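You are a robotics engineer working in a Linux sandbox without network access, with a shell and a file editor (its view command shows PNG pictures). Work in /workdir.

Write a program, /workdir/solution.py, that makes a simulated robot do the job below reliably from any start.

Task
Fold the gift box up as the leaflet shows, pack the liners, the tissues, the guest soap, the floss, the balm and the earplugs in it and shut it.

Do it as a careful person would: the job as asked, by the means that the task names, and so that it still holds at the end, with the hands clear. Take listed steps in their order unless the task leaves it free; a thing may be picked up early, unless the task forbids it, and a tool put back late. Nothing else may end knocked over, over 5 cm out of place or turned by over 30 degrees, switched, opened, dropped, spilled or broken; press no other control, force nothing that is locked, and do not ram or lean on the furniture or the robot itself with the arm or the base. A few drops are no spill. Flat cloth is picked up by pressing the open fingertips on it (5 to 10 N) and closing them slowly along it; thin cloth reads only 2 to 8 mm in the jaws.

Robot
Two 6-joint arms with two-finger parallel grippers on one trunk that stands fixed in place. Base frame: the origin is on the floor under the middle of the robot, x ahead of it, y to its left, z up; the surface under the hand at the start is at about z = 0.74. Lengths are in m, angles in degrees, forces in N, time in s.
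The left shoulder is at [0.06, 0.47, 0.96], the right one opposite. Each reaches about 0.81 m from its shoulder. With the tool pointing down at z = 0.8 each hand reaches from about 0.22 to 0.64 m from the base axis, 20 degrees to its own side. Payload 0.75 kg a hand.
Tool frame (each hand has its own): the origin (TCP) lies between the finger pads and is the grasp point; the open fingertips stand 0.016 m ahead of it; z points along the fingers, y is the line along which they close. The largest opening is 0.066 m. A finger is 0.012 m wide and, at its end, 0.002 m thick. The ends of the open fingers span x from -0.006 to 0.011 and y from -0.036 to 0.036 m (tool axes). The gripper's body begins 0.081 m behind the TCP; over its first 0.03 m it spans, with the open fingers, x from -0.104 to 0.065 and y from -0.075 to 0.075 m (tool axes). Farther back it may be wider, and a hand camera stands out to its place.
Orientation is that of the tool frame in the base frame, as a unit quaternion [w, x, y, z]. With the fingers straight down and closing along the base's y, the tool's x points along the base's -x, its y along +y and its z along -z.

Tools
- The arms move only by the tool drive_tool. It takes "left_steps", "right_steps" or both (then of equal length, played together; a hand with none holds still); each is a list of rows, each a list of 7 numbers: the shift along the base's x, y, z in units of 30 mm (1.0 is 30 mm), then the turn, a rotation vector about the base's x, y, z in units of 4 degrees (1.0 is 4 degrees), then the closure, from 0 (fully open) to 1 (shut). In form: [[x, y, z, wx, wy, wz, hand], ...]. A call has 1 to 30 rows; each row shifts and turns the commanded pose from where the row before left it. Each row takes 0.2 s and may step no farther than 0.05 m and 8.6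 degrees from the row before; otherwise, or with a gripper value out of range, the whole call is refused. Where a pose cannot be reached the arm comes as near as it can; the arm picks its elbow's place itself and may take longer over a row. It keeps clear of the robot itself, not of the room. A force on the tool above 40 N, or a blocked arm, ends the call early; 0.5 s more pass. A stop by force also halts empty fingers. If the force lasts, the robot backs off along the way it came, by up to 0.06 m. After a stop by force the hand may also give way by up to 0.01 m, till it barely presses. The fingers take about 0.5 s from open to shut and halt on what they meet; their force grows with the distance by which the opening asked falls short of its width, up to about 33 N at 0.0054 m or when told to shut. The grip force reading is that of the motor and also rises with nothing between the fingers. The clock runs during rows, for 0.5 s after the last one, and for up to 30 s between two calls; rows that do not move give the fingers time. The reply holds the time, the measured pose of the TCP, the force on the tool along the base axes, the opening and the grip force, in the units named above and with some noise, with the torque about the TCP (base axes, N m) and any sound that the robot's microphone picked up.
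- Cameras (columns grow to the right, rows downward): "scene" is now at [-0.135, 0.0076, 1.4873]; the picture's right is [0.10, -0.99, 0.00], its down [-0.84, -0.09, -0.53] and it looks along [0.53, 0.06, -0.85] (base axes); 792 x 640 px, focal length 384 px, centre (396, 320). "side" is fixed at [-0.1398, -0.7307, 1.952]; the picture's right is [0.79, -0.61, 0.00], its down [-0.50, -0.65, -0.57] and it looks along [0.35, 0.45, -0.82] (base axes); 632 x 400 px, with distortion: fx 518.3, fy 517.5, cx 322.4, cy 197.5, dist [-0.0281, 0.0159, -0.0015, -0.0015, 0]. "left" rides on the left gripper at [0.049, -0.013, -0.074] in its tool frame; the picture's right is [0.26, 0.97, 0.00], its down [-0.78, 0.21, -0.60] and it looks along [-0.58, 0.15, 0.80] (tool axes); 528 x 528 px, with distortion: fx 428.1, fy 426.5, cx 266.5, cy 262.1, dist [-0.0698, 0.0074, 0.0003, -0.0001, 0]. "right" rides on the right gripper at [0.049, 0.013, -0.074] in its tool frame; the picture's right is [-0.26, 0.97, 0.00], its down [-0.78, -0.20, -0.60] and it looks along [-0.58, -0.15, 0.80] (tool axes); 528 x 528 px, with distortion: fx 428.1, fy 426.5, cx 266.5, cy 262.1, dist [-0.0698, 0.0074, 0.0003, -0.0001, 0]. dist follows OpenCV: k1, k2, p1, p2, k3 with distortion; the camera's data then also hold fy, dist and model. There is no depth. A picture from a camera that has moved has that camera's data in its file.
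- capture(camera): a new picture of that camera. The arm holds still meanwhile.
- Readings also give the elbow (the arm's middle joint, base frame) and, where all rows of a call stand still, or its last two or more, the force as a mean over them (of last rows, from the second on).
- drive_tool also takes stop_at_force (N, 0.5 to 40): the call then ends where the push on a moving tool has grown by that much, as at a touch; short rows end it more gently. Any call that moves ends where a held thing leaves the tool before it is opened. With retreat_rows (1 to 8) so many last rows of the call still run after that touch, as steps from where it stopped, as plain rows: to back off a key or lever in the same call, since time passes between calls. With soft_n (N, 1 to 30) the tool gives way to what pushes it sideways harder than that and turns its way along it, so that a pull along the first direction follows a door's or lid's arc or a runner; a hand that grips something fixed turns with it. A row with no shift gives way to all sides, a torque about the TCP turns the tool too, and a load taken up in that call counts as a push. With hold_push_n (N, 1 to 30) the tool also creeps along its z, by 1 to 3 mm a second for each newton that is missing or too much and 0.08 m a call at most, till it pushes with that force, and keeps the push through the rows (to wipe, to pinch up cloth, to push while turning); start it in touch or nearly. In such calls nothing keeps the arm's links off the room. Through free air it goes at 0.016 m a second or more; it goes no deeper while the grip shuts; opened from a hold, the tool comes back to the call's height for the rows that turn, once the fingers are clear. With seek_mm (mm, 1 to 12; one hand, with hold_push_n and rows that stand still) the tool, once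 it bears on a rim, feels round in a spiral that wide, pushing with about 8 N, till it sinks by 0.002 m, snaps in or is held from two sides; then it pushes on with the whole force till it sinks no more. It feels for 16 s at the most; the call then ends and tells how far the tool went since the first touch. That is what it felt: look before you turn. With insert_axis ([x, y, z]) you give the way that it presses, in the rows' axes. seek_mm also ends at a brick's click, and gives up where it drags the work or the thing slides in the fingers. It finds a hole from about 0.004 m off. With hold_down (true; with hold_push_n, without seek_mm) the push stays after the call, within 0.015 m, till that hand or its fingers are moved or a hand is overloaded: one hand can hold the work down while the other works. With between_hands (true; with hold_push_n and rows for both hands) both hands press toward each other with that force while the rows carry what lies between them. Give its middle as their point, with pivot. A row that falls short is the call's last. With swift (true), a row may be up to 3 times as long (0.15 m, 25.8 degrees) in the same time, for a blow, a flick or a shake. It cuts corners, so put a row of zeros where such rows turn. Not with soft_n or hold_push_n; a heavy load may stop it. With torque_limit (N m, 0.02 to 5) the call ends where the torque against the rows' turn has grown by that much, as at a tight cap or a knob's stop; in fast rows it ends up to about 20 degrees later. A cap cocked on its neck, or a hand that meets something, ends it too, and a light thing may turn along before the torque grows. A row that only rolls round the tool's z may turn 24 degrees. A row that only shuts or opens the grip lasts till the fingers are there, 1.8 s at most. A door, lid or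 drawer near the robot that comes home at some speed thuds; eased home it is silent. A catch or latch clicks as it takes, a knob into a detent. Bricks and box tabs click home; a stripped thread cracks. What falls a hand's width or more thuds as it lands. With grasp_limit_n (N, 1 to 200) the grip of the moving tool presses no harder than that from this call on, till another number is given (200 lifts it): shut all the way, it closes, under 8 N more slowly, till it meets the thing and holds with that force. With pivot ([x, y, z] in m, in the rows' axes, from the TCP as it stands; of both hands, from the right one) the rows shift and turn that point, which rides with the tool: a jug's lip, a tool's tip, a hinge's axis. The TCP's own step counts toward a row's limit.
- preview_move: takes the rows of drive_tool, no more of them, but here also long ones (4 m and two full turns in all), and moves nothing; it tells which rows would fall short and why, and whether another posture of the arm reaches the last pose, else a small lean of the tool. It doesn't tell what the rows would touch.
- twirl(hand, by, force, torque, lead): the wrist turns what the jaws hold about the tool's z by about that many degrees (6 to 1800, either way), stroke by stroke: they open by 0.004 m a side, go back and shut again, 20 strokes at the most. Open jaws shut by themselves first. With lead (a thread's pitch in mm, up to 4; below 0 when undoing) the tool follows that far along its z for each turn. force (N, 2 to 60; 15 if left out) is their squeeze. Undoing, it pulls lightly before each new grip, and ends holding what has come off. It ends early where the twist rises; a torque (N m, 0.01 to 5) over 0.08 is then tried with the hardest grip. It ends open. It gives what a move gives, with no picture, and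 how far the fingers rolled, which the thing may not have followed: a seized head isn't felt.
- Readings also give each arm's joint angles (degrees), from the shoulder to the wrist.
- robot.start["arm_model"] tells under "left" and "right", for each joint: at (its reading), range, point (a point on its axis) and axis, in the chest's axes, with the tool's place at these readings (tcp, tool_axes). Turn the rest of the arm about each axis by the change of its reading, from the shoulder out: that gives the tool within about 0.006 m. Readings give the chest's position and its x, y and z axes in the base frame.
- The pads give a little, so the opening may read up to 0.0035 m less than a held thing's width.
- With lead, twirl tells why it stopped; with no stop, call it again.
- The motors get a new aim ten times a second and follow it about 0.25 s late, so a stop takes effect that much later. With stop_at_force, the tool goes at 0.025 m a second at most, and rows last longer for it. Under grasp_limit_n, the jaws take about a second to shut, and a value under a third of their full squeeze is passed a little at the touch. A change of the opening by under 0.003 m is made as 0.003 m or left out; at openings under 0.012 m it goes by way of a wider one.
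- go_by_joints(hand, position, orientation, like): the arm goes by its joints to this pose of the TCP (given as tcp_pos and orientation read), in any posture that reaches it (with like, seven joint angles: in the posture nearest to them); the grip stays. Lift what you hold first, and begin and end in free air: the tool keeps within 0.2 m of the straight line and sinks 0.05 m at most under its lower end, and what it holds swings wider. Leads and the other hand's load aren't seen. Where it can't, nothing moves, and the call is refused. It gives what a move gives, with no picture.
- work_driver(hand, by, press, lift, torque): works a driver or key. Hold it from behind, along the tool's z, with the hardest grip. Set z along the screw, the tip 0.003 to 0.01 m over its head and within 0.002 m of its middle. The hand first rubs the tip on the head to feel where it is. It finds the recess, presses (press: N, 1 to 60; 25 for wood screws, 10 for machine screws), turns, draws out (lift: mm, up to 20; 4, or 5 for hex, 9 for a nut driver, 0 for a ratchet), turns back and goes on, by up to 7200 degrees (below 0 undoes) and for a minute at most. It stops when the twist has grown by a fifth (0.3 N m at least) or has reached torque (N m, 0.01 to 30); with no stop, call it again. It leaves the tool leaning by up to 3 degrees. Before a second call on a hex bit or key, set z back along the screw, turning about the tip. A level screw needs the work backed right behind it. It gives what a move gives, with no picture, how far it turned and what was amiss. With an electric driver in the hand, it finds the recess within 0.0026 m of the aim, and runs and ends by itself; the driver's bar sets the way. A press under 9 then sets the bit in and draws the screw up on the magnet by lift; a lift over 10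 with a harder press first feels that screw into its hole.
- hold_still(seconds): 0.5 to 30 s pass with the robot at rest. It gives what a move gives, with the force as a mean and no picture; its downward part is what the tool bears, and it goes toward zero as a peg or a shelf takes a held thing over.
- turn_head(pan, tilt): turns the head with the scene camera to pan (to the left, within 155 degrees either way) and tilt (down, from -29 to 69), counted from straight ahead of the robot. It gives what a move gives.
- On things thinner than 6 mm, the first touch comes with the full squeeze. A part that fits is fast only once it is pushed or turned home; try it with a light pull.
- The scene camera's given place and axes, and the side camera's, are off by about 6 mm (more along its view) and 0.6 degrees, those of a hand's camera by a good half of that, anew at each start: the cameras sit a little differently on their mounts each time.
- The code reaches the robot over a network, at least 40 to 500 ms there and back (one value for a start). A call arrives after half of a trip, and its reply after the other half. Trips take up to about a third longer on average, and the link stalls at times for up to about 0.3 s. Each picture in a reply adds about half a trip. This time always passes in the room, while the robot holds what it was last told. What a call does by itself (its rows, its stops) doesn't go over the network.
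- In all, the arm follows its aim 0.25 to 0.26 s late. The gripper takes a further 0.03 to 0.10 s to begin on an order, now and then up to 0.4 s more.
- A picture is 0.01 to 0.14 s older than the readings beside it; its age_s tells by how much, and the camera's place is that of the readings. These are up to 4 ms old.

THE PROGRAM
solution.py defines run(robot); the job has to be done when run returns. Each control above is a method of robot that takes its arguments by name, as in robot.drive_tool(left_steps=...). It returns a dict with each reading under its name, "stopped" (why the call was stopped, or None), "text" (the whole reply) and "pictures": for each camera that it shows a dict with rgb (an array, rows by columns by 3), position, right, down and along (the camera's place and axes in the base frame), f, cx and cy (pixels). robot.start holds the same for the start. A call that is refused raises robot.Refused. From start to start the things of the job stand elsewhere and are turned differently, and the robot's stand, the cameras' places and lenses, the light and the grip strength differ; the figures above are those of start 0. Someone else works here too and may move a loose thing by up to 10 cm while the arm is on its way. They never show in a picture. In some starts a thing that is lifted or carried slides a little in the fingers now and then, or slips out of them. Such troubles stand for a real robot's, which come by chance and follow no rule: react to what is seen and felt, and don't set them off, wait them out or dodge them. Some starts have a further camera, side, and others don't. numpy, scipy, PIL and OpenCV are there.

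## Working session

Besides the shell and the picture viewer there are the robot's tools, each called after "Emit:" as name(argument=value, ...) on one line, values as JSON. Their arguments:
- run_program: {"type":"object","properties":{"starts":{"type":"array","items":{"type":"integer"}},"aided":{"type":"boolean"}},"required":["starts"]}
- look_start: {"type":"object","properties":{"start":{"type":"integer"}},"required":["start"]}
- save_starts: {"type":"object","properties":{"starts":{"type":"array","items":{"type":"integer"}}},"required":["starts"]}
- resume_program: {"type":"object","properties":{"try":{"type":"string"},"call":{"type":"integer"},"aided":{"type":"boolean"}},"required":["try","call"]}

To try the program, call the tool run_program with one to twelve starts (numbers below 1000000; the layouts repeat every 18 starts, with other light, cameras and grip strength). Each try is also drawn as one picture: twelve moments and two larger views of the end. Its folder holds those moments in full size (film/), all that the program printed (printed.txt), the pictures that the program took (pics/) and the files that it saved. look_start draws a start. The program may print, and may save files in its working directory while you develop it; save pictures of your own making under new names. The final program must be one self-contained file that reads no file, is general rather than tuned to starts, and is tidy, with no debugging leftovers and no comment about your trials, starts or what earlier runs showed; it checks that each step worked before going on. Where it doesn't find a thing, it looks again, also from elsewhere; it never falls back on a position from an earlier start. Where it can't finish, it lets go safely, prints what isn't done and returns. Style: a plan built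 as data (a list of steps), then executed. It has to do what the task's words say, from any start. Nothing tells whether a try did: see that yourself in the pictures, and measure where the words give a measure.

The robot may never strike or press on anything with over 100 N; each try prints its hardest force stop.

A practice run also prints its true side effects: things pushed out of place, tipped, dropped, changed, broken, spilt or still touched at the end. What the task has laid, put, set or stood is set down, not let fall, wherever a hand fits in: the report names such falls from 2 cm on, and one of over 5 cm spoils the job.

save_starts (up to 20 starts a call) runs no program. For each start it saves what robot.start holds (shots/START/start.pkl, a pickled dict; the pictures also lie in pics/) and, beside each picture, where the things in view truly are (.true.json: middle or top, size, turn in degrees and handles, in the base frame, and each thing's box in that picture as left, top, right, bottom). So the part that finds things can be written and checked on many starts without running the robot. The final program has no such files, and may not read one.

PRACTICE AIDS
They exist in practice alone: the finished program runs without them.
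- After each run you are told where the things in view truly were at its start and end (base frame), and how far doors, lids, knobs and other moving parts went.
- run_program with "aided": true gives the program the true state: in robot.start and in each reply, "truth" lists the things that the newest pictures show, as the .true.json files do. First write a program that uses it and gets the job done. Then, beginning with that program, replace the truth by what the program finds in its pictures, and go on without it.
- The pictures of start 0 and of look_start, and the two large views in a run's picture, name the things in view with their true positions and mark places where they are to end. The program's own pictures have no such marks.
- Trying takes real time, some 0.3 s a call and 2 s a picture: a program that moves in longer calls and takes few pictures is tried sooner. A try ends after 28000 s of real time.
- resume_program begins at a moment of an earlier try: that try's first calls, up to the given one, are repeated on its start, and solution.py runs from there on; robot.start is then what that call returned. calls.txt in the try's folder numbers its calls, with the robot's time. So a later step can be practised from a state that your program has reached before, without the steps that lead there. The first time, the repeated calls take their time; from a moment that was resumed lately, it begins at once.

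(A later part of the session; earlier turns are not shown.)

```bash
cd /workdir; cat src/a_geometry.py src/b_arms.py src/c_box.py
```

```text
import itertools

import cv2
import numpy as np
from scipy.ndimage import gaussian_filter, map_coordinates
from scipy.optimize import least_squares
from scipy.spatial import cKDTree
from scipy.spatial.transform import Rotation

# ---------------------------------------------------------------- geometry

MM = 1e-3
TABLE = 0.74
UP = np.array([0.0, 0.0, 1.0])
DOWN = np.diag([-1.0, 1.0, -1.0])


class Trouble(Exception):
    """A step did not work and could not be put right."""


def unit(v):
    v = np.asarray(v, float)
    return v / (np.linalg.norm(v, axis=-1, keepdims=True) + 1e-12)


def turn(axis, degrees):
    """Rotation matrix about a unit axis."""
    x, y, z = axis
    c, s = np.cos(np.radians(degrees)), np.sin(np.radians(degrees))
    k = 1 - c
    return np.array([[c + x * x * k, x * y * k - z * s, x * z * k + y * s],
                     [x * y * k + z * s, c + y * y * k, y * z * k - x * s],
                     [x * z * k - y * s, y * z * k + x * s, c + z * z * k]])


def rot_x(degrees):
    return turn((1, 0, 0), degrees)


def rot_y(degrees):
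    return turn((0, 1, 0), degrees)


def rot_z(degrees):
    return turn((0, 0, 1), degrees)


def from_vector(degrees):
    size = float(np.linalg.norm(degrees))
    return turn(np.asarray(degrees) / size, size) if size > 1e-12 else np.eye(3)


def to_vector(matrix):
    return Rotation.from_matrix(matrix).as_rotvec(degrees=True)


def wrap(degrees, period=360.0):
    return (degrees + period / 2) % period - period / 2


def span(first, last, step):
    return np.linspace(first, last, int(np.ceil(abs(last - first) / step)) + 1)


class Pose:
    """A frame: its origin p and its axes, the columns of R."""

    def __init__(self, p=(0, 0, 0), R=None):
        self.p = np.array(p, float)
        self.R = np.eye(3) if R is None else np.array(R, float)

    def __matmul__(self, other):
        return Pose(self.p + self.R @ other.p, self.R @ other.R)

    def __call__(self, points):
        return np.asarray(points, float) @ self.R.T + self.p

    def inverse(self):
        return Pose(-self.R.T @ self.p, self.R.T)

    def shifted(self, by):
        return Pose(self.p + by, self.R)

    def toward(self, other, share):
        swing = to_vector(other.R @ self.R.T)
        return Pose(self.p + share * (other.p - self.p), from_vector(share * swing) @ self.R)

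    def gap(self, other):
        """Distance and angle to another frame."""
        return np.linalg.norm(other.p - self.p), np.linalg.norm(to_vector(other.R @ self.R.T))


def about(point, axis, degrees):
    """The motion that turns about a line."""
    R = turn(axis, degrees)
    return Pose(np.asarray(point) - R @ point, R)


def on_table(x, y, yaw):
    return Pose((x, y, TABLE), rot_z(yaw))


def yaw_of(pose):
    return np.degrees(np.arctan2(pose.R[1, 0], pose.R[0, 0]))


# -------------------------------------------------------------------- arms

UPPER_ARM = np.array([0.0596, 0.0, 0.3])
FOREARM, WRIST_TO_TCP = 0.3, 0.1998
JOINT_RANGE = np.array([[-175, 175], [-104, 70], [2, 178], [-175, 175], [-105, 126], [-175, 175]])
SAG = np.array([0.0, 0.21, 0.09, 1.1, 0.9, 0.0])           # degrees per N m of gravity load
FRICTION = np.array([0.19, 0.38, 0.42, 0.22, 0.28, 0.2])   # dead band in degrees, unloaded
FRICTION_PER_LOAD = np.array([0.0, 0.12, 0.0, 0.0, 0.0, 0.0])
FLEX = np.array([0.0, 0.0, 0.0, 0.25, 0.3, 0.0])           # unread bending, degrees per N m
YIELD = np.array([0.37, 0.22, 0.12, 0.65, 0.5, 1.0])       # degrees per N m that the hand exerts
OPENING = 0.066
FINGERTIP = np.array([2.6, 33.1, 16.5]) * MM               # middle of an open finger's end


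class Aim:
    """What a hand is to do: its pose, the gap of its fingers, and the force with which it pushes."""

    def __init__(self, pose, gap, push=(0, 0, 0)):
        self.pose, self.gap, self.push = pose, gap, np.array(push, float)

    def toward(self, other, share):
        return Aim(self.pose.toward(other.pose, share), other.gap, self.push + share * (other.push - self.push))

    def shifted(self, by):
        return Aim(self.pose.shifted(by), self.gap, self.push)

    def pushing(self, push):
        return Aim(self.pose, self.gap, push)

    def opened(self, gap):
        return Aim(self.pose, gap, self.push)

    def rows_to(self, other, step, swing):
        distance, angle = self.pose.gap(other.pose)
        return max(1, int(np.ceil(max(distance / step, angle / swing, np.linalg.norm(other.push - self.push) / 4) - 1e-6)))


class Arm:
    """One arm's kinematics, the errors of its readings, and what it was last told."""

    def __init__(self, name):
        self.name = name
        self.side = s = 1 if name == 'left' else -1
        self.shoulder = np.array([0.06, 0.47 * s, 0.96])
        axes = [[0.2558 * s, 0.9667, 0], [-0.7755, 0.2052 * s, -0.597], [-0.5771, 0.1526 * s, 0.8023]]
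        self.drawn_mount = Pose((0.0485, -0.0129 * s, -0.0741), Rotation.from_matrix(np.transpose(axes)).as_matrix())
        self.errors = np.zeros(17)      # joint offsets; camera turn and shift; base shift and tilt (degrees, mm)
        self.joints = np.zeros(6)       # as last read
        self.told = Pose()              # the commanded pose, in the robot's own terms
        self.aim = Aim(Pose(), OPENING)
        self.meant = np.zeros(6)        # joint angles that the last command was to bring about
        self.drift = np.zeros(6)        # the way each joint last moved
        self.gap = OPENING
        self.force = np.zeros(3)

    def chain(self, q):
        """Points on the joints' axes, the axes, and the tool's pose."""
        s = self.side
        R = rot_z(-s * q[0])
        axes = [np.array([0, 0, -s]), R[:, 1], R[:, 1]]
        R = R @ rot_y(q[1])
        elbow = self.shoulder + R @ UPPER_ARM
        R = R @ rot_y(q[2])
        wrist = elbow + FOREARM * R[:, 2]
        axes.append(-s * R[:, 2])
        R = R @ rot_z(-s * q[3])
        axes.append(R[:, 1])
        R = R @ rot_y(q[4]) @ rot_z(-s * q[5])
        axes.append(-s * R[:, 2])
        points = np.array([self.shoulder, self.shoulder, elbow, wrist, wrist, wrist])
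        return points, np.array(axes), Pose(wrist + WRIST_TO_TCP * R[:, 2], R)

    def forward(self, q):
        return self.chain(q)[2]

    def inverse(self, pose):
        """Elbow-up joint angles for a pose; a pose out of reach gives the stretched arm."""
        s = self.side
        w = pose.p - WRIST_TO_TCP * pose.R[:, 2] - self.shoulder
        a, b = np.linalg.norm(UPPER_ARM), FOREARM
        d = min(np.linalg.norm(w), a + b - 1e-6)
        heading = np.degrees(np.arctan2(w[1], w[0]))
        upper = np.arctan2(np.hypot(w[0], w[1]), w[2]) - np.arccos((a * a + d * d - b * b) / (2 * a * d))
        fore = np.degrees(upper + np.pi - np.arccos((a * a + b * b - d * d) / (2 * a * b)))
        lift = np.degrees(upper - np.arctan2(UPPER_ARM[0], UPPER_ARM[2]))
        M = (rot_z(heading) @ rot_y(fore)).T @ pose.R
        roll = np.degrees(np.arctan2(M[1, 2], M[0, 2]))
        bend = np.degrees(np.arccos(np.clip(M[2, 2], -1, 1)))
        spin = np.degrees(np.arctan2(M[2, 1], -M[2, 0]))
        return np.array([-s * heading, lift, fore - lift, -s * roll, bend, -s * spin])

    def slack(self, pose):
        """How much farther the arm could stretch at this pose."""
        wrist = pose.p - WRIST_TO_TCP * pose.R[:, 2]
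        return np.linalg.norm(UPPER_ARM) + FOREARM - np.linalg.norm(wrist - self.shoulder)

    def loads(self, q):
        """Gravity's torque on each joint."""
        points, axes, tool = self.chain(q)
        shoulder, elbow, wrist = points[1], points[2], points[3]
        places = np.array([0.3 * shoulder + 0.7 * elbow, 0.65 * elbow + 0.35 * wrist, 0.15 * elbow + 0.85 * wrist,
                           wrist + 0.05 * tool.R[:, 2], wrist + 0.115 * tool.R[:, 2]])
        weights = 9.81 * np.array([0.79, 0.32, 0.41, 0.115, 0.55])
        torques = np.zeros(6)
        for j in range(1, 6):
            lever = weights[j - 1:] @ (places[j - 1:] - points[j])
            torques[j] = axes[j][1] * lever[0] - axes[j][0] * lever[1]
        return torques

    def true_pose(self, q, errors=None):
        errors = self.errors if errors is None else errors
        return self.base(errors) @ self.forward(q + errors[:6] + FLEX * self.loads(q))

    def base(self, errors):
        return Pose(self.shoulder + errors[12:15] * MM, from_vector([*errors[15:], 0])) @ Pose(-self.shoulder)

    def mount(self, errors=None):
        errors = self.errors if errors is None else errors
        return Pose(self.drawn_mount.p + errors[9:12] * MM, from_vector(errors[6:9]) @ self.drawn_mount.R)

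    def joints_for(self, pose):
        """The readings at which the tool truly has this pose."""
        q = self.inverse(self.base(self.errors).inverse() @ pose)
        return q - self.errors[:6] - FLEX * self.loads(q)

    def reaches(self, pose, margin=2.0):
        q = self.joints_for(pose)
        inside = np.all(q > JOINT_RANGE[:, 0] + margin) and np.all(q < JOINT_RANGE[:, 1] - margin)
        return bool(inside and self.slack(pose) > 0.004 and q[2] > 20 and q[4] > 5)

    def follows(self, aims):
        """Whether the arm can go through these aims without turning its wrist over."""
        rolls = [self.joints_for(aim.pose)[5] for aim in aims]
        return all(self.reaches(aim.pose) for aim in aims) and np.abs(np.diff(rolls)).max(initial=0) < 90

    @property
    def pose(self):
        return self.true_pose(self.joints)

    def command_for(self, aim):
        """The command that brings an aim about against sag, friction and the arm's give."""
        q = self.joints_for(aim.pose)
        moves = np.abs(q - self.meant) > 0.03
        self.drift = np.where(moves, np.sign(q - self.meant), self.drift)
        self.meant = np.where(moves, q, self.meant)
        load = self.loads(q)
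        points, axes, tool = self.chain(q)
        effort = np.cross(axes, tool(FINGERTIP * [1, 0, 1]) - points) @ aim.push
        return self.forward(q + self.drift * (FRICTION + FRICTION_PER_LOAD * np.abs(load)) - SAG * load + YIELD * effort)

    def way_to(self, aim, height):
        """A way through free air to a place over an aim, with the TCP no lower than a height."""
        start, end = [Aim(Pose([*a.pose.p[:2], max(a.pose.p[2], height)], a.pose.R), a.gap) for a in (self.aim, aim)]
        first, last = self.joints_for(start.pose), self.joints_for(end.pose)
        shares = np.linspace(0, 1, int(start.pose.gap(end.pose)[1] > 60) * 3 + 2)[1:-1]
        between = [Aim(Pose(start.toward(end, share).pose.p, self.true_pose(first + share * (last - first)).R), end.gap) for share in shares]
        return [start] * int(start.pose.p[2] > self.aim.pose.p[2] + MM) + between + [end]

    def read(self, reply):
        w, x, y, z = reply[self.name + '_orientation']
        pose = Pose(reply[self.name + '_tcp_pos'], Rotation.from_quat([x, y, z, w]).as_matrix())
        self.joints = self.refined(np.delete(np.array(reply[self.name + '_joint angles'], float), 2), pose)
        self.gap = reply[self.name + '_finger_gap']
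        self.force = np.array(reply[self.name + '_wrist_force'], float)

    def refined(self, q, pose):
        """Joint angles near q that give the tool's reading, which has more digits than theirs."""
        for _ in range(2):
            points, axes, tool = self.chain(q)
            jacobian = np.vstack([np.cross(axes, tool.p - points).T * np.pi / 180 / MM, axes.T * 2])
            miss = np.r_[(pose.p - tool.p) / MM, to_vector(pose.R @ tool.R.T) * 2]
            q = q + np.linalg.solve(jacobian.T @ jacobian + 0.01 * np.eye(6), jacobian.T @ miss)
        return q


class Body:
    """Moves both arms through true poses."""

    def __init__(self, robot):
        self.robot = robot
        self.arms = {name: Arm(name) for name in ('left', 'right')}
        self.left, self.right = self.arms['left'], self.arms['right']
        self.reply = None
        self.take(robot.start)

    def take(self, reply):
        self.reply = reply
        for arm in self.arms.values():
            arm.read(reply)
        return reply

    def send_to(self, arm, pose):
        """A move by the joints, after which the commanded pose is known exactly."""
        x, y, z, w = Rotation.from_matrix(pose.R).as_quat()
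        self.take(self.robot.go_by_joints(hand=arm.name, position=[float(v) for v in pose.p],
                                          orientation=[float(v) for v in (w, x, y, z)]))
        arm.told = pose
        self.start_afresh(arm)

    @staticmethod
    def start_afresh(arm):
        arm.aim, arm.meant, arm.drift = Aim(arm.pose, arm.aim.gap), arm.joints.copy(), np.zeros(6)

    def move(self, ways, step=0.03, swing=6.5, **options):
        """Takes the hands through their aims side by side. An aim may be given as (aim, step) for its own pace."""
        rows = {arm: [] for arm in ways}
        for i in range(max(len(way) for way in ways.values())):
            legs = {}
            for arm, way in ways.items():
                aim = way[i] if i < len(way) else arm.aim
                legs[arm] = (arm.aim, *(aim if isinstance(aim, tuple) else (aim, step)))
            count = max(start.rows_to(end, pace, swing) for start, end, pace in legs.values())
            for k in range(1, count + 1):
                self.add_rows(rows, {arm: start.toward(end, k / count) for arm, (start, end, _) in legs.items()})
        for begin in range(0, len(next(iter(rows.values()))), 30):
            steps = {arm.name + '_steps': rows[arm][begin:begin + 30] for arm in rows}
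            reply = self.take(self.robot.drive_tool(**steps, **options))
            short = [line for line in reply['text'].splitlines() if 'out of reach' in line]
            if reply['stopped'] or short:
                for arm in rows:
                    arm.told = arm.forward(arm.joints)
                    self.start_afresh(arm)
                raise Trouble('an arm was stopped: ' + str(reply['stopped'] or short[0]))

    @staticmethod
    def add_rows(rows, aims):
        commands = {arm: arm.command_for(aim) for arm, aim in aims.items()}
        count = max(int(max(np.divide(arm.told.gap(command), (0.048, 8.4)))) + 1 for arm, command in commands.items())
        for arm, command in commands.items():
            shift = (command.p - arm.told.p) / 0.03 / count
            swing = to_vector(command.R @ arm.told.R.T) / 4 / count
            closure = np.clip(1 - aims[arm].gap / OPENING, 0, 1)
            rows[arm] += [[float(v) for v in (*shift, *swing, closure)]] * count
            arm.told, arm.aim = command, aims[arm]

# ----------------------------------------------------------------- the box
# Box frame: origin on the table under the floor's middle, y toward the front wall, z up.
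# Side +1 is the one at +x. Outlines are those of the flat blank, in mm.

CARD = 3 * MM
HALF_WIDTH, HALF_DEPTH, HEIGHT = 101.5 * MM, 76.5 * MM, 51 * MM


def mirrored(half):
    return half + [(-x, y) for x, y in half[::-1]]


def make_panels():
    """Each panel's parent, a point on its crease, the crease's axis, and its outline."""
    panels = {
        'floor': (None, (0, 0), (1, 0), mirrored([(101.5, -76.5), (101.5, 76.5)])),
        'front': ('floor', (0, 76.5), (1, 0), mirrored([(103, 76.5), (103, 126.8)])),
        'rim': ('front', (0, 126.8), (1, 0), mirrored([(99, 126.8), (99, 133.3)])),
        'inner': ('rim', (0, 133.3), (1, 0), mirrored([(99, 133.3), (96.1, 182.3), (73.5, 182.3), (72, 185.3),
                                                       (40, 185.3), (38.5, 182.3)])),
        'back': ('floor', (0, -76.5), (-1, 0), mirrored([(102.5, -127), (102.5, -76.5)])),
        'lid': ('back', (0, -127), (-1, 0), mirrored([(98, -270.5), (98, -127)])),
        'flap': ('lid', (0, -270.5), (-1, 0), mirrored([(80.8, -312.3), (93, -270.5)])),
    }
    for s, sign in ((1, '+'), (-1, '-')):
        def half(outline):
            return [(s * x, y) for x, y in outline][::s]
        panels['side' + sign] = ('floor', (s * 101.5, 0), (0, -s), half([(101.5, -73.5), (152, -73.5), (152, 73.5), (101.5, 73.5)]))
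        panels['front ear' + sign] = ('side' + sign, (0, 73.5), (1, 0),
                                      half([(105, 73.5), (150.1, 73.5), (150.1, 113.7), (140, 133.8), (105, 133.8)]))
        panels['back ear' + sign] = ('side' + sign, (0, -73.5), (-1, 0),
                                     half([(105, -131), (140, -131), (150.1, -111), (150.1, -73.5), (105, -73.5)]))
        panels['wing' + sign] = ('lid', (s * 98, 0), (0, -s), half([(98, -263), (139.5, -247.2), (139.5, -180), (131.5, -162.5),
                                                                    (122, -147), (112, -137.3), (98, -131.5)]))
    return {name: (parent, np.array([*point, 0]) * MM + UP * CARD / 2, np.array([*axis, 0.0]),
                   np.c_[np.array(outline) * MM, np.full(len(outline), CARD / 2)])
            for name, (parent, point, axis, outline) in panels.items()}


PANELS = make_panels()
SLOTS = [np.array([(37.7, 68.3), (37.7, 72.8), (74.4, 72.8), (74.4, 68.3)])[::s] * [s * MM, MM] for s in (1, -1)]


class Box:
    """Where the box lies and how far each crease is folded."""

    def __init__(self, pose, folds=None):
        self.pose = pose
        self.folds = {name: 0.0 for name in PANELS}
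        self.folds.update(folds or {})

    def changed(self, folds):
        return Box(self.pose, {**self.folds, **folds})

    def frames(self):
        """For each panel, the motion from the flat blank's coordinates to the base frame."""
        frames = {}
        for name, (parent, point, axis, _) in PANELS.items():
            frames[name] = frames[parent] @ about(point, axis, self.folds[name]) if parent else self.pose
        return frames

    def raised_points(self):
        points = np.vstack([frame(PANEL_POINTS[name]) for name, frame in self.frames().items()])
        return points[points[:, 2] > TABLE + 8 * MM]


def panel_points(outline, pitch=8 * MM):
    """Points all over a panel."""
    low, high = outline.min(0), outline.max(0)
    grid = np.stack(np.meshgrid(span(low[0], high[0], pitch), span(low[1], high[1], pitch), low[2]), -1).reshape(-1, 3)
    contour = (outline[:, :2] / MM).astype(np.float32)
    return grid[[cv2.pointPolygonTest(contour, tuple(point[:2] / MM), True) > -1 for point in grid]]


PANEL_POINTS = {name: panel_points(panel[3]) for name, panel in PANELS.items()}


def flat_mask(resolution, margin=0.04):
    """The flat blank as a picture from above, and the box coordinates of its first pixel."""
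    corner = np.array([-0.152, -0.313]) - margin
    size = np.ceil((np.array([0.304, 0.499]) + 2 * margin) / resolution).astype(int)
    mask = np.zeros(size[::-1], np.uint8)
    for _, _, _, outline in PANELS.values():
        cv2.fillPoly(mask, [np.round((outline[:, :2] - corner) / resolution * 16).astype(np.int32)], 1, shift=4)
    return mask, corner


def flat_edges():
    """Points along the flat blank's cut edges, with their outward normals."""
    mask, corner = flat_mask(0.5 * MM)
    points, normals = [], []
    for outline in [panel[3][:, :2] for panel in PANELS.values()] + SLOTS:
        for a, b in zip(outline, np.roll(outline, -1, 0)):
            length = np.linalg.norm(b - a)
            normal = unit([b[1] - a[1], a[0] - b[0]])
            for along in np.arange(3 * MM, length - 2.9 * MM, 5 * MM):
                point = a + unit(b - a) * along
                column, row = np.round((point + 5 * MM * normal - corner) / (0.5 * MM)).astype(int)
                if not mask[row, column] or any(outline is slot for slot in SLOTS):
                    points.append([*point, CARD])
                    normals.append([*normal, 0])
    return np.array(points), np.array(normals)


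FLAT_EDGES = flat_edges()



class Crease:
    """A place on a panel's crease, and the arcs that the panel sweeps about it."""

    def __init__(self, box, name, along=0.0):
        parent, point, axis, _ = PANELS[name]
        frame = box.frames()[parent]
        self.origin = frame(point + np.abs(axis) * along)
        self.axis, self.inward = frame.R @ axis, frame.R[:, 2]
        self.out = np.cross(self.inward, self.axis)

    def radial(self, angle):
        return turn(self.axis, angle) @ self.out

    def tangent(self, angle):
        return turn(self.axis, angle) @ self.inward

    def outside(self, angle, radius):
        """A point on the panel's outer face."""
        return self.origin + radius * self.radial(angle) - CARD / 2 * self.tangent(angle)
```

```bash
cd /workdir; cat src/e_hands.py src/f_job.py src/x_dev.py
```

```text
# ------------------------------------------------------------ hand postures

TIP_WIDTH, TIP_THICKNESS = 9.6 * MM, 2 * MM


def hand_axes(closing, lean=(0, 0, 0)):
    """Tool axes: closing along a level direction, the wrist leaning by a level vector of so many degrees."""
    closing = unit(closing)
    upright = np.array([np.cross(closing, -UP), closing, -UP]).T
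    return from_vector(np.cross(UP, lean)) @ upright


def fingertip_at(point, R, finger=0, gap=0.0, push=(0, 0, 0), flank=0):
    """The aim that has a finger's end over a point, its lowest corner level with it.

    finger is +1 or -1 along the tool's y, flank likewise along its x; 0 means the middle."""
    middle = R @ [FINGERTIP[0] + flank * TIP_WIDTH / 2, finger * gap / 2, FINGERTIP[2]]
    drop = (abs(R[2, 0]) + flank * R[2, 0]) * TIP_WIDTH / 2 + max(0.0, -R[2, 1] * finger if finger else abs(R[2, 1])) * TIP_THICKNESS
    return Aim(Pose(np.asarray(point) - middle + UP * drop, R), gap, push)


def reaching_axes(arm, point, least=0.0, swing=0.0, flip=1, closing=None):
    """Tool axes that lean toward the arm's shoulder, or so many degrees beside it, just enough to reach a point."""
    inward = rot_z(swing) @ unit((arm.shoulder - point) * [1, 1, 0])
    for lean in np.arange(least, 50.0, 1.5):
        R = hand_axes(flip * (np.cross(inward, UP) if closing is None else closing), inward * lean)
        pose = fingertip_at(point, R).pose
        if arm.slack(pose) > 0.02 and arm.joints_for(pose)[1] < JOINT_RANGE[1, 1] - 3:
            break
    return R


# The gripper's rail, depth camera, hand camera and wrist, as ranges along the tool's axes.
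GRIPPER = np.array([[[-25, 25], [-75, 75], [-111, -81]], [[-104, 0], [-25, 25], [-140, -81]],
                    [[0, 65], [-30, 30], [-110, -62]], [[-35, 35], [-45, 45], [-230, -111]]]) * MM
GRIPPER_POINTS = np.vstack([np.stack(np.meshgrid(*[span(*extent, 0.015) for extent in part]), -1).reshape(-1, 3) for part in GRIPPER])
DECK_FRONT, DECK_TOP = 0.18, 0.833


def hand_points(aim):
    """Points all over a gripper and its fingers."""
    fingers = [[x, s * (aim.gap / 2 + y), FINGERTIP[2] - h] for h in np.arange(0, 0.098, 0.008) for s in (1, -1)
               for x in (max(-0.002 - 0.371 * h, -0.018), min(0.0074 + 0.2 * h, 0.018)) for y in (0, TIP_THICKNESS + 0.43 * h)]
    return aim.pose(np.vstack([GRIPPER_POINTS, fingers]))


def deck_clearance(points):
    return np.hypot(np.maximum(points[:, 0] - DECK_FRONT, 0), np.maximum(points[:, 2] - DECK_TOP, 0)).min()


def aim_of(leg):
    return leg[0] if isinstance(leg, tuple) else leg


def holding_aim(arm, spots, other_way, card):
    """Of the ways to press with both fingertips on one of the spots, each given with the widest gap
    that it allows, one that keeps clear of the other hand and the raised card."""
    other = cKDTree(np.vstack([hand_points(aim_of(leg)) for leg in other_way]))
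    card = cKDTree(card) if len(card) else other
    best = (-np.inf, None)
    for rank, (spot, gap) in enumerate(spots):
        for swing, flip, least in itertools.product((0, -15, 15, -30, 30, -50, 50), (1, -1), (12, 24, 36)):
            aim = fingertip_at(spot, reaching_axes(arm, spot, least, swing, flip), gap=gap)
            if not arm.follows([aim, aim.shifted(UP * 0.09)]):
                continue
            points = hand_points(aim)
            room = min(other.query(points, distance_upper_bound=0.04)[0].min() / 0.035,
                       card.query(np.vstack([points, points + UP * 0.03]), distance_upper_bound=0.02)[0].min() / 0.013,
                       deck_clearance(points) / 0.015, (points[:len(GRIPPER_POINTS), 2].min() - TABLE) / 0.025, 1.0)
            score = room - 0.03 * rank - 0.0005 * abs(swing) - 0.02 * (flip < 0) - 0.001 * least
            if score > best[0]:
                best = (score, aim)
    if best[0] < 0:
        raise Trouble('the box cannot be held where it lies')
    return best[1]


# ------------------------------------------------------------------ folding

SIDE_WIDTH, INNER_WIDTH = 50.5 * MM, 49 * MM
SIGN = {1: '+', -1: '-'}
CLEAR = TABLE + 0.11        # a TCP this high passes over the walls


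class Job:
    """The hands' work on the box."""

    def __init__(self, body, box):
        self.body, self.box, self.left, self.right = body, box, body.left, body.right

    def move(self, ways, **options):
        self.body.move(ways, **options)

    def other(self, arm):
        return self.left if arm is self.right else self.right

    @staticmethod
    def pressing(arm, aim, force, height=CLEAR):
        """The way down to an aim at which the fingers press."""
        return arm.way_to(aim, height) + [(aim.shifted(UP * 0.01), 0.02), (aim, 0.004), aim.shifted(-UP * MM).pushing(-UP * force)]

    @staticmethod
    def lifting(arm, height=CLEAR):
        aim = arm.aim.pushing((0, 0, 0))
        return [(aim.shifted(UP * 0.01), 0.005), aim.shifted(UP * max(0.011, height - aim.pose.p[2]))]

    def stand_off(self, *arms, height=CLEAR):
        """Lifts hands off and takes them to their own sides."""
        self.move({arm: self.lifting(arm, height) for arm in arms})
        self.move({arm: arm.way_to(Aim(Pose((0.33, self.box.pose.p[1] + arm.side * 0.25, height + 0.04), DOWN), 0.04), height) for arm in arms})

    def hold(self, arm, spots, way, boxes=(), force=18):
        """Presses the box down at one of the spots, out of the way that the other hand will go."""
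        card = np.vstack([box.raised_points() for box in (self.box, *boxes)])
        aim = holding_aim(arm, [(self.box.pose([x * MM, y * MM, CARD]), gap * MM) for x, y, gap in spots], way, card)
        self.move({arm: self.pressing(arm, aim, force)})

    def against(self, worker, way, share=0.7, **options):
        """Moves one hand while the other, which holds the box, pushes against it."""
        holder = self.other(worker)
        rest = holder.aim.pushing(holder.aim.push * UP)
        counter = [rest.pushing(rest.push - share * aim_of(leg).push * [1, 1, 0]) for leg in way]
        self.move({worker: way, holder: counter}, **options)

    def drag(self, goal, spots):
        """Slides the box over the table under the hands."""
        axes = {arm: reaching_axes(arm, max(goal(spot), self.box.pose(spot), key=lambda p: np.linalg.norm(p - arm.shoulder)), 12)
                for arm, spot in spots.items()}
        self.move({arm: self.pressing(arm, fingertip_at(self.box.pose(spot), axes[arm]), 8) for arm, spot in spots.items()})
        ways = {arm: [] for arm in spots}
        for share in (0.1, 0.4, 0.7, 1.0):
            for arm, spot in spots.items():
                drag = 3 * unit(goal(spot) - self.box.pose(spot))
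                ways[arm].append(fingertip_at(self.box.pose.toward(goal, share)(spot) - UP * MM, axes[arm], push=drag - 8 * UP))
        self.move(ways, step=0.01)
        self.box = Box(goal, self.box.folds)
        self.stand_off(*spots)

    def slide(self, arm, goal):
        """Slides the box under the hand that holds it."""
        motion = goal @ self.box.pose.inverse()
        push = arm.aim.push * UP * 0.6
        self.move({arm: [arm.aim.pushing(push), Aim(motion @ arm.aim.pose, arm.aim.gap, push + 3 * unit(goal.p - self.box.pose.p))]}, step=0.01)
        self.move({arm: [arm.aim.pushing(push / 0.6)]})
        self.box = Box(goal, self.box.folds)

    def ear_way(self, end, s, peak=145):
        """Takes an ear's far end between the fingers, low down, and turns it well past square."""
        arm, name = self.right, end + ' ear' + SIGN[s]
        crease, first = Crease(self.box, name, s * 0.111), self.box.folds[name]
        sense = np.sign(crease.axis @ UP)

        def at(angle, limits, back=0.0, force=0.0):
            skew = np.clip(angle - np.interp(angle, [60, 140], [0, 22]), *limits) - angle
            R = hand_axes(-sense * crease.tangent(angle + skew) * [1, 1, 0])
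            point = crease.outside(angle, 0.046) - (back + abs(np.sin(np.radians(skew))) * TIP_WIDTH / 2) * crease.tangent(angle)
            return fingertip_at(point, R, sense, 0.013 + 2 * back + 0.0002 * max(skew, 0), force * crease.tangent(angle))

        choices = [limits for cut in range(0, 55, 3) for limits in ((cut - 3, 180), (-10, 125 - cut))]
        limits = next((limits for limits in choices if arm.follows([at(first, limits, 9 * MM)] + [at(angle, limits) for angle in span(first, peak, 10)])), None)
        if limits is None:
            raise Trouble('an ear is out of reach')
        start, last = at(first, limits, 9 * MM), at(65, limits, 9 * MM)
        return ([start.shifted(crease.axis * sense * 0.045), (start, 0.012)]
                + [at(angle, limits, force=np.interp(angle, [0, 140], [0.5, 2])) for angle in span(first, peak, 6.4)] + [at(peak, limits, force=2)] * 4
                + [at(angle, limits) for angle in span(peak, 85, 10)] + [last, last.shifted(UP * 0.07)])

    def work(self, arm, way, height=CLEAR):
        self.move({arm: arm.way_to(aim_of(way[0]), height)})
        self.against(arm, way)

    def tilt_way(self, arm, name, s, along, peak=42):
        """Takes a side by its top and tips the floor up about the crease of a wall that the other hand keeps flat."""
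        crease = Crease(self.box, name)
        R = hand_axes(self.box.pose.R[:, 0] * -arm.side, -crease.out * 24)
        grip = fingertip_at(self.box.frames()['side' + SIGN[s]]([s * 0.128, along, CARD / 2]), R, gap=0.036)
        back = [Aim(about(crease.origin, crease.axis, -angle) @ grip.pose, 0.0, UP * min(angle / 10, 2.5)) for angle in span(0, peak, 5)]
        return ([grip.shifted(UP * 0.05), (grip, 0.015)] + [grip.opened(0)] * 4 + back + [back[-1]] * 6
                + [aim.pushing((0, 0, 0)) for aim in back[::-1]] + [grip] * 3 + [grip.shifted(UP * 0.07)])

    def front_states(self, folds):
        return self.box.changed(dict(zip(('front', 'rim', 'inner'), folds)))

    def raise_front_way(self):
        """Takes the front wall by the raised far edge of the inner wall and stands it up."""
        first = np.array([self.box.folds[name] for name in ('front', 'rim', 'inner')])
        forward = self.box.pose.R[:, 1]

        def at(share, beyond=0.0, firm=True):
            folds = first + share * (np.array([91, 35, 35]) - first)
            crease, slope = Crease(self.front_states(folds), 'inner'), folds.sum()
            if slope < 80:
                point = crease.outside(folds[2], INNER_WIDTH + beyond) - 12 * MM * UP
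                point[2] = max(point[2], TABLE + MM)
            else:
                point = crease.outside(folds[2], INNER_WIDTH - 12 * MM) + beyond * forward
            force = np.interp(slope, [20, 160], [1, 3]) * crease.tangent(folds[2]) - np.interp(slope, [30, 70], [1.5, 0]) * crease.radial(folds[2])
            R = reaching_axes(self.left, point, np.interp(slope, [40, 90], [6, 24]), closing=forward)
            return fingertip_at(point, R, 1, np.interp(slope, [70, 120], [0.055, 0.02]), force * firm)

        start = at(0, 10 * MM, False)
        return ([start.shifted(UP * 0.03), (start, 0.01)] + [at(share) for share in span(0, 1, 0.05)] + [at(1)] * 6
                + [at(share, 0, False) for share in span(1, 0.4, 0.1)] + [at(0.35, 0, False).shifted(UP * 0.03)])

    def roll_over_way(self):
        """Pushes the inner wall over with one finger while the other backs the front wall, then squeezes the two together."""
        first = np.array([self.box.folds[name] for name in ('front', 'rim', 'inner')])
        forward, across = self.box.pose.R[:, 1], self.box.pose.R[:, 0]

        def at(front, rolled):
            crease = Crease(self.front_states((front, rolled / 2, rolled / 2)), 'inner')
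            point = crease.outside(rolled / 2, 0.037)
            lean = np.interp(rolled, [90, 160], [25, -2])
            backing = HALF_DEPTH + np.interp(rolled, [65, 90, 170, 180], [22, 2, 2, -2]) * MM
            gap = np.clip((backing - forward @ (point - self.box.pose.p)) / np.cos(np.radians(lean)), 0.02 if rolled < 90 else 0, OPENING)
            return fingertip_at(point, hand_axes(forward, forward * lean - across * 10), -1, gap, -UP * np.interp(rolled, [50, 90], [0, 3]))

        start = at(first[0], first[1:].sum()).shifted(forward * 0.015)
        rising = [at(first[0] + share * (88 - first[0]), first[1:].sum() + share * (65 - first[1:].sum())) for share in span(0, 1, 0.12)]
        return [start.shifted(UP * 0.03), start] + rising + [at(90, rolled) for rolled in span(65, 180, 6)]

# ---- development harness
import pickle, os, time, sys
np.set_printoptions(precision=1, suppress=True, linewidth=200)
_log = None
def log(*a):
    global _log
    _log = _log or open('log.txt', 'w')
    print(*a, file=_log, flush=True)

class Counting:
    def __init__(self, robot, n=0):
        self.robot, self.n, self.start, self.Refused, self.truth = robot, n, robot.start, robot.Refused, None
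    def __getattr__(self, name):
        def call(**k):
            r = getattr(self.robot, name)(**k); self.n += 1
            if 'truth' in r: self.truth = r['truth']
            return r
        return call

def save(body, name, **more):
    S = dict(n=body.robot.n, arms={k: dict(a.__dict__) for k, a in body.arms.items()}, **more)
    def plain(o):
        if isinstance(o, Pose): return ('Pose', o.p, o.R)
        if isinstance(o, Aim): return ('Aim', plain(o.pose), o.gap, o.push)
        if isinstance(o, Box): return ('Box', plain(o.pose), o.folds)
        if isinstance(o, dict): return {k: plain(v) for k, v in o.items()}
        return o
    pickle.dump(plain(S), open(name + '.pkl', 'wb')); log('saved', name, 'at call', body.robot.n)

def unplain(o):
    if isinstance(o, tuple) and len(o) and isinstance(o[0], str) and o[0] == 'Pose': return Pose(o[1], o[2])
    if isinstance(o, tuple) and len(o) and isinstance(o[0], str) and o[0] == 'Box': return Box(unplain(o[1]), o[2])
    if isinstance(o, tuple) and len(o) and isinstance(o[0], str) and o[0] == 'Aim': return Aim(unplain(o[1]), o[2], o[3])
    if isinstance(o, dict): return {k: unplain(v) for k, v in o.items()}
    return o

def restore(robot, path):
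    S = unplain(pickle.load(open('/workdir/runs/' + path + '.pkl', 'rb')))
    body = Body.__new__(Body); body.robot = Counting(robot, S['n'])
    body.arms = {k: Arm(k) for k in S['arms']}; body.left, body.right = body.arms['left'], body.arms['right']
    for k, a in body.arms.items(): a.__dict__.update(S['arms'][k]); a.aim = a.aim if isinstance(a.aim, Aim) else Aim(a.aim, OPENING)
    return body, S

SHORT = {'front wall': 'front', 'wall top': 'rim', 'inner wall': 'inner', 'back wall': 'back', 'lid': 'lid', 'lid flap': 'flap'}
for _w, _s in (('left', '+'), ('right', '-')):
    SHORT.update({_w + ' side': 'side' + _s, _w + ' front ear': 'front ear' + _s, _w + ' back ear': 'back ear' + _s, _w + ' lid wing': 'wing' + _s})

def true_state(body):
    T = {t['name']: t for t in body.robot.truth or []}
    folds = {SHORT[n[9:]]: t['now'] for n, t in T.items() if 'now' in t}
    return T.get('gift box'), folds

def peek(body, tag='', cams=('scene',)):
    folds = {}; b = None
    for c in cams:
        body.robot.capture(camera=c); bb, f = true_state(body); folds.update(f); b = bb or b
    log(tag, 'call', body.robot.n, 'box', b and (b['centre'], b['yaw'], b['tilt']), {k: v for k, v in folds.items() if abs(v) > 0.5})
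    return folds

def look(body, arm):
    p = Picture(body.robot.capture(camera=arm.name)['pictures'][arm.name]); p.arm = arm
    p.joints = arm.refined(arm.joints, p.given @ arm.drawn_mount.inverse()); p.pose = arm.true_pose(p.joints) @ arm.mount()
    return p

def dev_calibrate(body, count=7):
    blank, _ = search_blank(Picture(body.robot.start['pictures']['scene']))
    parks = {a: Pose((0.33, 0.42 * a.side, 1.02), DOWN) for a in body.arms.values()}
    for a in parks: body.send_to(a, parks[a])
    rng = np.random.default_rng(1); views = []; fing = {}; arms = list(body.arms.values())
    for arm in (body.right, body.left):
        k = 0
        while k < count:
            R = from_vector(np.r_[rng.uniform(-40, 40, 2), 0]) @ rot_z(rng.uniform(-90, 90) - arm.side * 30) @ DOWN
            cam = Pose((0, 0, 0), R) @ arm.mount()
            if cam.R[2, 2] > -0.65: continue
            tgt = blank([rng.uniform(-.07, .07), rng.uniform(0.05, 0.13), 0])
            pose = Pose(tgt - cam.R[:, 2] * (rng.uniform(0.2, 0.33) if k > 1 else .34) - cam.p, R); q = arm.joints_for(pose); p = pose.p
            if not arm.reaches(pose) or q[2] < 35 or not 25 < q[4] < 112 or abs(q[3]) > 70 or abs(q[5]) > 130 or p[2] < .83 or not .28 < p[0] < .47 or not .27 < (p - .2 * R[:, 2])[0] < .5: continue
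            body.move({arm: [Aim(pose, OPENING)] * 3}); pic = look(body, arm)
            m, miss = match_flat(pic, blank, (60, 45, 30, 20, 12, 6, 3, 2) if k < 2 else (25, 12, 6, 3, 2))
            log(arm.name, 'servo', (arm.pose.p - pose.p) / MM, 'miss', miss)
            if miss < .4: views.append((pic, m)); k += 1; blank, ms = calibrate(arms, views, blank, fing)
        pics = [v[0] for v in views if v[0].arm is arm]; fing[arm] = (pics[0], match_fingers(arm, pics))
        body.move({arm: [Aim(parks[arm], OPENING)]})
    blank, ms = calibrate(arms, views, blank, fing); log(np.array(ms) * 10, blank.p / MM, yaw_of(blank)); log(body.left.errors, body.right.errors)
    return blank


def tip(arm, finger=0):
    return arm.pose([FINGERTIP[0], finger * arm.gap / 2, FINGERTIP[2]])

def true_box(body, box, cams=('scene',), tag=''):
    T = {}
    for c in cams:
        body.robot.capture(camera=c); T.update({t['name']: t for t in body.robot.truth})
    folds = {SHORT[n[9:]]: t['now'] for n, t in T.items() if 'now' in t}
    new = box.changed(folds); b = T.get('gift box')
    if b:
        pts = [(SHORT[n[9:]], np.array(t['centre'])) for n, t in T.items() if 'now' in t]
        fr = Box(Pose(), new.folds).frames()
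        def mid(n): o = PANELS[n][3]; return fr[n]((o.min(0) + o.max(0)) / 2)
        pts = [(mid(n), c) for n, c in pts if n in ('front', 'back', 'lid', 'flap', 'side+', 'side-', 'rim')] + [(np.zeros(3), np.array(b['centre']))] * 2
        y0 = wrap(b['yaw'] + 180)
        x = least_squares(lambda v: np.r_[np.concatenate([(on_table(*v)(m) - c)[:2] / MM for m, c in pts]), v[2] - y0], [*b['centre'][:2], y0], loss='soft_l1').x
        new.pose = on_table(*x)
    log(tag, 'call', body.robot.n, 'box', new.pose.p[:2] / MM, round(yaw_of(new.pose), 1), 'tilt', b and b['tilt'], {k: v for k, v in folds.items() if abs(v) > 0.5})
    return new

def clearance(a, b):
    A, B = hand_points(a), hand_points(b)
    return round(cKDTree(A).query(B)[0].min() / MM), round(deck_clearance(np.vstack([A, B])) / MM)

class DevJob(Job):
    cams = ('scene',)
    def move(self, ways, **o):
        n = max(len(w) for w in ways.values()); cs = []
        for i in range(n):
            g = lambda arm: (lambda a: a[0] if isinstance(a, tuple) else a)(ways[arm][min(i, len(ways[arm]) - 1)]) if arm in ways else arm.aim
            cs.append(clearance(g(self.left), g(self.right)))
        cs = np.array(cs)
        if cs.min() < 12: log('   CLOSE hands/deck', cs.min(0), 'at', cs.argmin(0), 'of', n)
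        for arm, w in ways.items():
            bad = [i for i, a in enumerate(w) if not arm.reaches((a[0] if isinstance(a, tuple) else a).pose)]
            if bad: log('   UNREACHABLE', arm.name, bad)
        self.body.move(ways, **o)
    def note(self, tag, cams=None):
        L, R = self.left, self.right
        log('  ', tag, 't', round(self.body.reply['clock']), 'L', (L.pose.p - L.aim.pose.p) / MM, L.force, round(L.gap / MM), 'R', (R.pose.p - R.aim.pose.p) / MM, R.force, round(R.gap / MM),
            [l for l in self.body.reply['text'].splitlines() if 'sound' in l.lower() or 'click' in l.lower()])
        return true_box(self.body, self.box, cams or self.cams, '     ')
    def see(self, tag='', cams=None):
        self.box = true_box(self.body, self.box, cams or self.cams, tag)
    def save(self, name): save(self.body, name, box=self.box)
def resume(robot, path):
    body, S = restore(robot, path); return DevJob(body, S['box'])
```

```bash
cd /workdir; cat src/d_sight.py; awk '/^class Job/,/^# ---- development/' runs/026_start16/solution.py | awk '/def side_|def pry_side|def fold_side/,/^$/'; cat exp.py
```

```text
# ------------------------------------------------------------------- sight

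class Picture:
    """A camera's picture with its lens and its pose."""

    def __init__(self, data):
        self.rgb = np.asarray(data['rgb'])[..., :3].astype(np.float32)
        self.height, self.width = self.rgb.shape[:2]
        self.focal = np.array([data['f'], data.get('fy', data['f'])], float)
        self.centre = np.array([data['cx'], data['cy']], float)
        self.dist = np.array(data.get('dist', np.zeros(5)), float)
        axes = np.transpose([data['right'], data['down'], data['along']])
        self.given = self.pose = Pose(data['position'], Rotation.from_matrix(axes).as_matrix())
        self.arm = self.joints = None
        soft = gaussian_filter(self.rgb, (0.6, 0.6, 0))
        self.bright = soft.max(2)
        self.red = 300 * (soft[..., 0] - soft[..., 1]) / (soft.sum(2) + 60)

    def project(self, points, pose=None):
        pose = pose or self.pose
        q = (np.asarray(points) - pose.p) @ pose.R
        depth = np.maximum(q[..., 2], 1e-3)
        x, y = np.clip(q[..., 0] / depth, -1.6, 1.6), np.clip(q[..., 1] / depth, -1.6, 1.6)
        k1, k2, p1, p2, k3 = self.dist
        r2 = x * x + y * y
        scale = 1 + r2 * (k1 + r2 * (k2 + r2 * k3))
        bent = np.stack([x * scale + 2 * p1 * x * y + p2 * (r2 + 2 * x * x),
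                         y * scale + p1 * (r2 + 2 * y * y) + 2 * p2 * x * y], -1)
        return bent * self.focal + self.centre

    def on_plane(self, pixels, height):
        """Where the pixels' rays meet a level plane."""
        matrix = np.array([[self.focal[0], 0, self.centre[0]], [0, self.focal[1], self.centre[1]], [0, 0, 1]])
        flat = cv2.undistortPoints(np.asarray(pixels, float).reshape(-1, 1, 2), matrix, self.dist).reshape(-1, 2)
        rays = np.c_[flat, np.ones(len(flat))] @ self.pose.R.T
        return self.pose.p + rays * ((height - self.pose.p[2]) / np.minimum(rays[:, 2:], -1e-3))

    def shows(self, pixels, margin=3):
        return np.all((pixels > margin) & (pixels < [self.width - 1 - margin, self.height - 1 - margin]), -1)

    def card_masks(self):
        """Pixels of the card's colour, and dark ones (the robot), behind which anything may be."""
        level = np.percentile(self.bright, 85)
        dark = cv2.morphologyEx((self.bright < 0.42 * level).astype(np.uint8), cv2.MORPH_OPEN, np.ones((5, 5)))
        red, green, blue = np.moveaxis(gaussian_filter(self.rgb, (1, 1, 0)), 2, 0)
        card = (self.red > 9) & (blue - green > -0.55 * (red - green)) & (dark == 0)
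        return card, dark > 0


def sample(image, pixels, order=1):
    return map_coordinates(image, [pixels[..., 1], pixels[..., 0]], order=order, mode='nearest')


def find_steps(image, pixels, normals, reach, blind=None):
    """The steepest fall of an image along each normal: where it is and how steep."""
    offsets = np.arange(-reach - 1, reach + 1.01, 0.25)
    probes = pixels[:, None] + normals[:, None] * offsets[None, :, None]
    values = sample(image, probes)
    fall = values[:, :-4] - values[:, 4:]
    if blind is not None:
        fall = fall * (sample(blind, probes[:, 2:-2], 0) == 0)
    best, peak = fall.argmax(1), fall.max(1)
    near = np.abs(np.arange(fall.shape[1]) - best[:, None]) < 8
    weight = np.clip(fall - 0.6 * peak[:, None], 0, None) * near
    shift = weight @ offsets[2:-2] / (weight.sum(1) + 1e-9)
    return pixels + normals * shift[:, None], peak


def search_blank(picture):
    """The flat blank's pose by trying its outline at every turn and place on the table, and the match."""
    cell = 4 * MM
    xs, ys = np.arange(-0.15, 1.0, cell), np.arange(-0.95, 0.7, cell)
    grid = np.stack([*np.meshgrid(xs, ys), np.full((len(ys), len(xs)), TABLE)], -1)
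    pixels = picture.project(grid)
    card, dark = picture.card_masks()
    evidence = sample(np.where(card, 1.0, np.where(dark, 0.0, -1.0)), pixels) * picture.shows(pixels)
    mask, corner = flat_mask(cell, 0.025)
    shape = mask - 0.5 * (cv2.dilate(mask, np.ones((11, 11), np.uint8)) - mask)
    half, best = 92, (-np.inf, None)
    for yaw in np.arange(-180, 180, 3.0):
        R = rot_z(yaw)[:2, :2]
        template = cv2.warpAffine(shape.astype(np.float32), np.c_[R, R @ corner / cell + half], (2 * half + 1,) * 2)
        scores = cv2.matchTemplate(evidence.astype(np.float32), template, cv2.TM_CCORR)
        _, score, _, (column, row) = cv2.minMaxLoc(scores)
        if score > best[0]:
            best = (score, on_table(xs[column + half], ys[row + half], yaw))
    return best[1], best[0] / mask.sum()


def match_flat(picture, blank, reaches):
    """Fits the camera's pose to the flat blank's edges. Gives the matches and their typical miss in pixels."""
    points, normals = FLAT_EDGES
    start = blank.inverse() @ picture.pose
    blind = cv2.dilate(picture.card_masks()[1].astype(np.uint8), np.ones((7, 7), np.uint8))
    change = np.zeros(6)

    def camera(v):
        return Pose(start.p + v[3:] * MM, from_vector(v[:3]) @ start.R)

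    for reach in reaches:
        pixels = picture.project(points, camera(change))
        across = unit(picture.project(points + 1e-4 * normals, camera(change)) - pixels)
        found, peak = find_steps(picture.red, pixels, across, reach, blind)
        good = picture.shows(pixels, 5) & (peak > 3.5)
        if good.sum() < 25:
            return None, np.inf
        matches = points[good], found[good], across[good]

        def misses(v):
            return np.r_[edge_misses(picture, camera(v), matches), v[:3] * reach * 0.04, v[3:] * reach * 0.012]

        change = least_squares(misses, change, loss='cauchy', f_scale=max(0.3, reach / 5), max_nfev=15).x
    return matches, np.median(np.abs(edge_misses(picture, camera(change), matches)))


def edge_misses(picture, camera, matches):
    points, found, across = matches
    return np.sum((picture.project(points, camera) - found) * across, 1)


def finger_edges():
    """Points on the open fingers' outline as a hand's camera sees it, with the outline's direction."""
    points, directions = [], []
    for s in (1, -1):
        far, near = np.array([-2.16, s * 33.14, 16.6]), np.array([7.36, s * 33.1, 16.4])
        outer = np.array([7.36, s * 36.96, 16.4])
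        far_edge, outer_edge = np.array([-0.371, s * 0.105, -1]), np.array([0.201, s * 0.433, -1])
        points += [far + far_edge * t for t in np.linspace(3, 30, 10)]
        points += [far + (near - far) * t for t in np.linspace(0.15, 0.85, 8)]
        points += [outer + outer_edge * t for t in np.linspace(3, 14, 8)]
        directions += [s * far_edge] * 10 + [s * (far - near)] * 8 + [-s * outer_edge] * 8
    return np.array(points) * MM, unit(directions) * MM


def match_fingers(arm, pictures):
    """Finds the open fingers, the only thing that is dark in all of a hand's pictures."""
    picture, brightest = pictures[0], np.max([p.bright for p in pictures], 0)
    points, directions = finger_edges()
    darkness = -np.minimum(brightest, 0.6 * np.percentile(brightest, 70))
    errors = arm.errors.copy()

    def outline(errors):
        pixels = picture.project(points, arm.mount(errors))
        along = unit(picture.project(points + 0.1 * directions, arm.mount(errors)) - pixels)
        return pixels, np.c_[-along[:, 1], along[:, 0]]

    shifts = np.stack(np.meshgrid(*[np.arange(-12, 12.1, 1.0)] * 3), -1).reshape(-1, 3)
    errors[9:12] = 0
    across = outline(errors)[1]
    tried = picture.project(points[None] - shifts[:, None] * MM, arm.mount(errors))
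    errors[9:12] = shifts[np.argmax((sample(darkness, tried - 4 * across) - sample(darkness, tried + 4 * across)).sum(1))]
    for reach in (7, 4, 3):
        pixels, across = outline(errors)
        found, peak = find_steps(darkness, pixels, across, reach)
        good = picture.shows(pixels) & (peak > 10)
        matches = points[good], found[good], across[good]

        def misses(shift):
            return np.r_[edge_misses(picture, arm.mount(np.r_[errors[:9], shift]), matches), 0.05 * shift]

        errors[9:12] = least_squares(misses, errors[9:12], loss='cauchy', f_scale=max(0.5, reach / 4)).x
    return matches


ERROR_SPREAD = np.array([1.2, 0.7, 0.8, 3.5, 2.0, 2.5, 0.25, 0.25, 0.25, 4.0, 4.0, 4.0, 3.0, 3.0, 2.0, 0.3, 0.3])


def calibrate(arms, views, blank, fingers):
    """Fits the arms' errors and the blank's pose to all matched hand pictures. Gives the pose and the misses."""
    first = np.array([blank.p[0] / MM, blank.p[1] / MM, yaw_of(blank)])
    bent = [picture.joints + FLEX * picture.arm.loads(picture.joints) for picture, _ in views]

    def view_misses(x):
        back = on_table(x[0] * MM, x[1] * MM, x[2]).inverse()
        errors = dict(zip(arms, x[3:].reshape(len(arms), -1)))
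        ends = {arm: (back @ arm.base(errors[arm]), arm.mount(errors[arm])) for arm in arms}
        for (picture, matches), q in zip(views, bent):
            base, mount = ends[picture.arm]
            yield edge_misses(picture, base @ picture.arm.forward(q + errors[picture.arm][:6]) @ mount, matches)

    def misses(x):
        parts = [miss * min(1.0, np.sqrt(40 / len(miss))) for miss in view_misses(x)] + [(x[:3] - first) / [30, 30, 6]]
        for arm, errors in zip(arms, x[3:].reshape(len(arms), -1)):
            parts.append(errors / ERROR_SPREAD)
            if arm in fingers:
                picture, matches = fingers[arm]
                parts.append(0.7 * edge_misses(picture, arm.mount(errors), matches))
        return np.concatenate(parts)

    x = least_squares(misses, np.r_[first, np.concatenate([arm.errors for arm in arms])], loss='soft_l1', max_nfev=20).x
    for arm, errors in zip(arms, x[3:].reshape(len(arms), -1)):
        arm.errors = errors
    return on_table(x[0] * MM, x[1] * MM, x[2]), [np.median(np.abs(miss)) for miss in view_misses(x)]

    def pry_side(self, s, peak=48, push=9, roll=0.2):
        """Presses a finger's pad against a flat side's edge and flicks it up, far enough to get under it afterwards."""
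        arm, crease = self.right, Crease(self.box, 'side' + SIGN[s], 0.0)
        offset = np.zeros(3)

    def fold_side(self, s, peak=138):
        """Takes a side by its raised edge and bends it well over, so that it springs back to nearly upright."""
        arm, name = self.right, 'side' + SIGN[s]
        crease, first = Crease(self.box, name, -0.02), self.box.folds[name]

def run(robot):
    j=resume(robot,'026_start16/sides'); L,R=j.left,j.right
    j.cams=('scene','right'); s=1
    def sway(peak,wait=10):
        crease=Crease(j.box,'side+',-.0)
        def at(angle,firm=True):
            Rm=hand_axes(j.box.pose.R[:,0],crease.out*14)
            return fingertip_at(crease.outside(angle,SIDE_WIDTH-11*MM),Rm,s,.02,4.5*crease.tangent(angle)*firm)
        return [at(62,0).shifted(UP*.03),at(62,0)]+[at(a) for a in span(70,peak,8)]+[at(peak)]*wait, [at(a,0) for a in span(peak,62,15)]+[at(62,0).shifted(UP*.07)]
    j.hold(L,[(-40,102,60),(-55,158,60)],sway(160)[0])
    for peak in (148,158,168):
        a,b=sway(peak); j.work(R,a); j.note('peak %d'%peak); j.against(R,b); j.see('set')
    crease=Crease(j.box,'side+',0); a0=j.box.folds['side+']
    def inn(angle): return fingertip_at(crease.outside(angle,.04)+CARD*crease.tangent(angle),hand_axes(j.box.pose.R[:,0],-crease.out*3),-1,.03)
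    for d in (10,20,35):
        j.work(R,[inn(a0+12).shifted(UP*.03),inn(a0+12)]+[inn(a) for a in span(a0,a0-d,6)]+[inn(a0-d)]*5); j.note('out %d'%d); j.against(R,[inn(a0+12),inn(a0+12).shifted(UP*.05)]); j.see('set')
```

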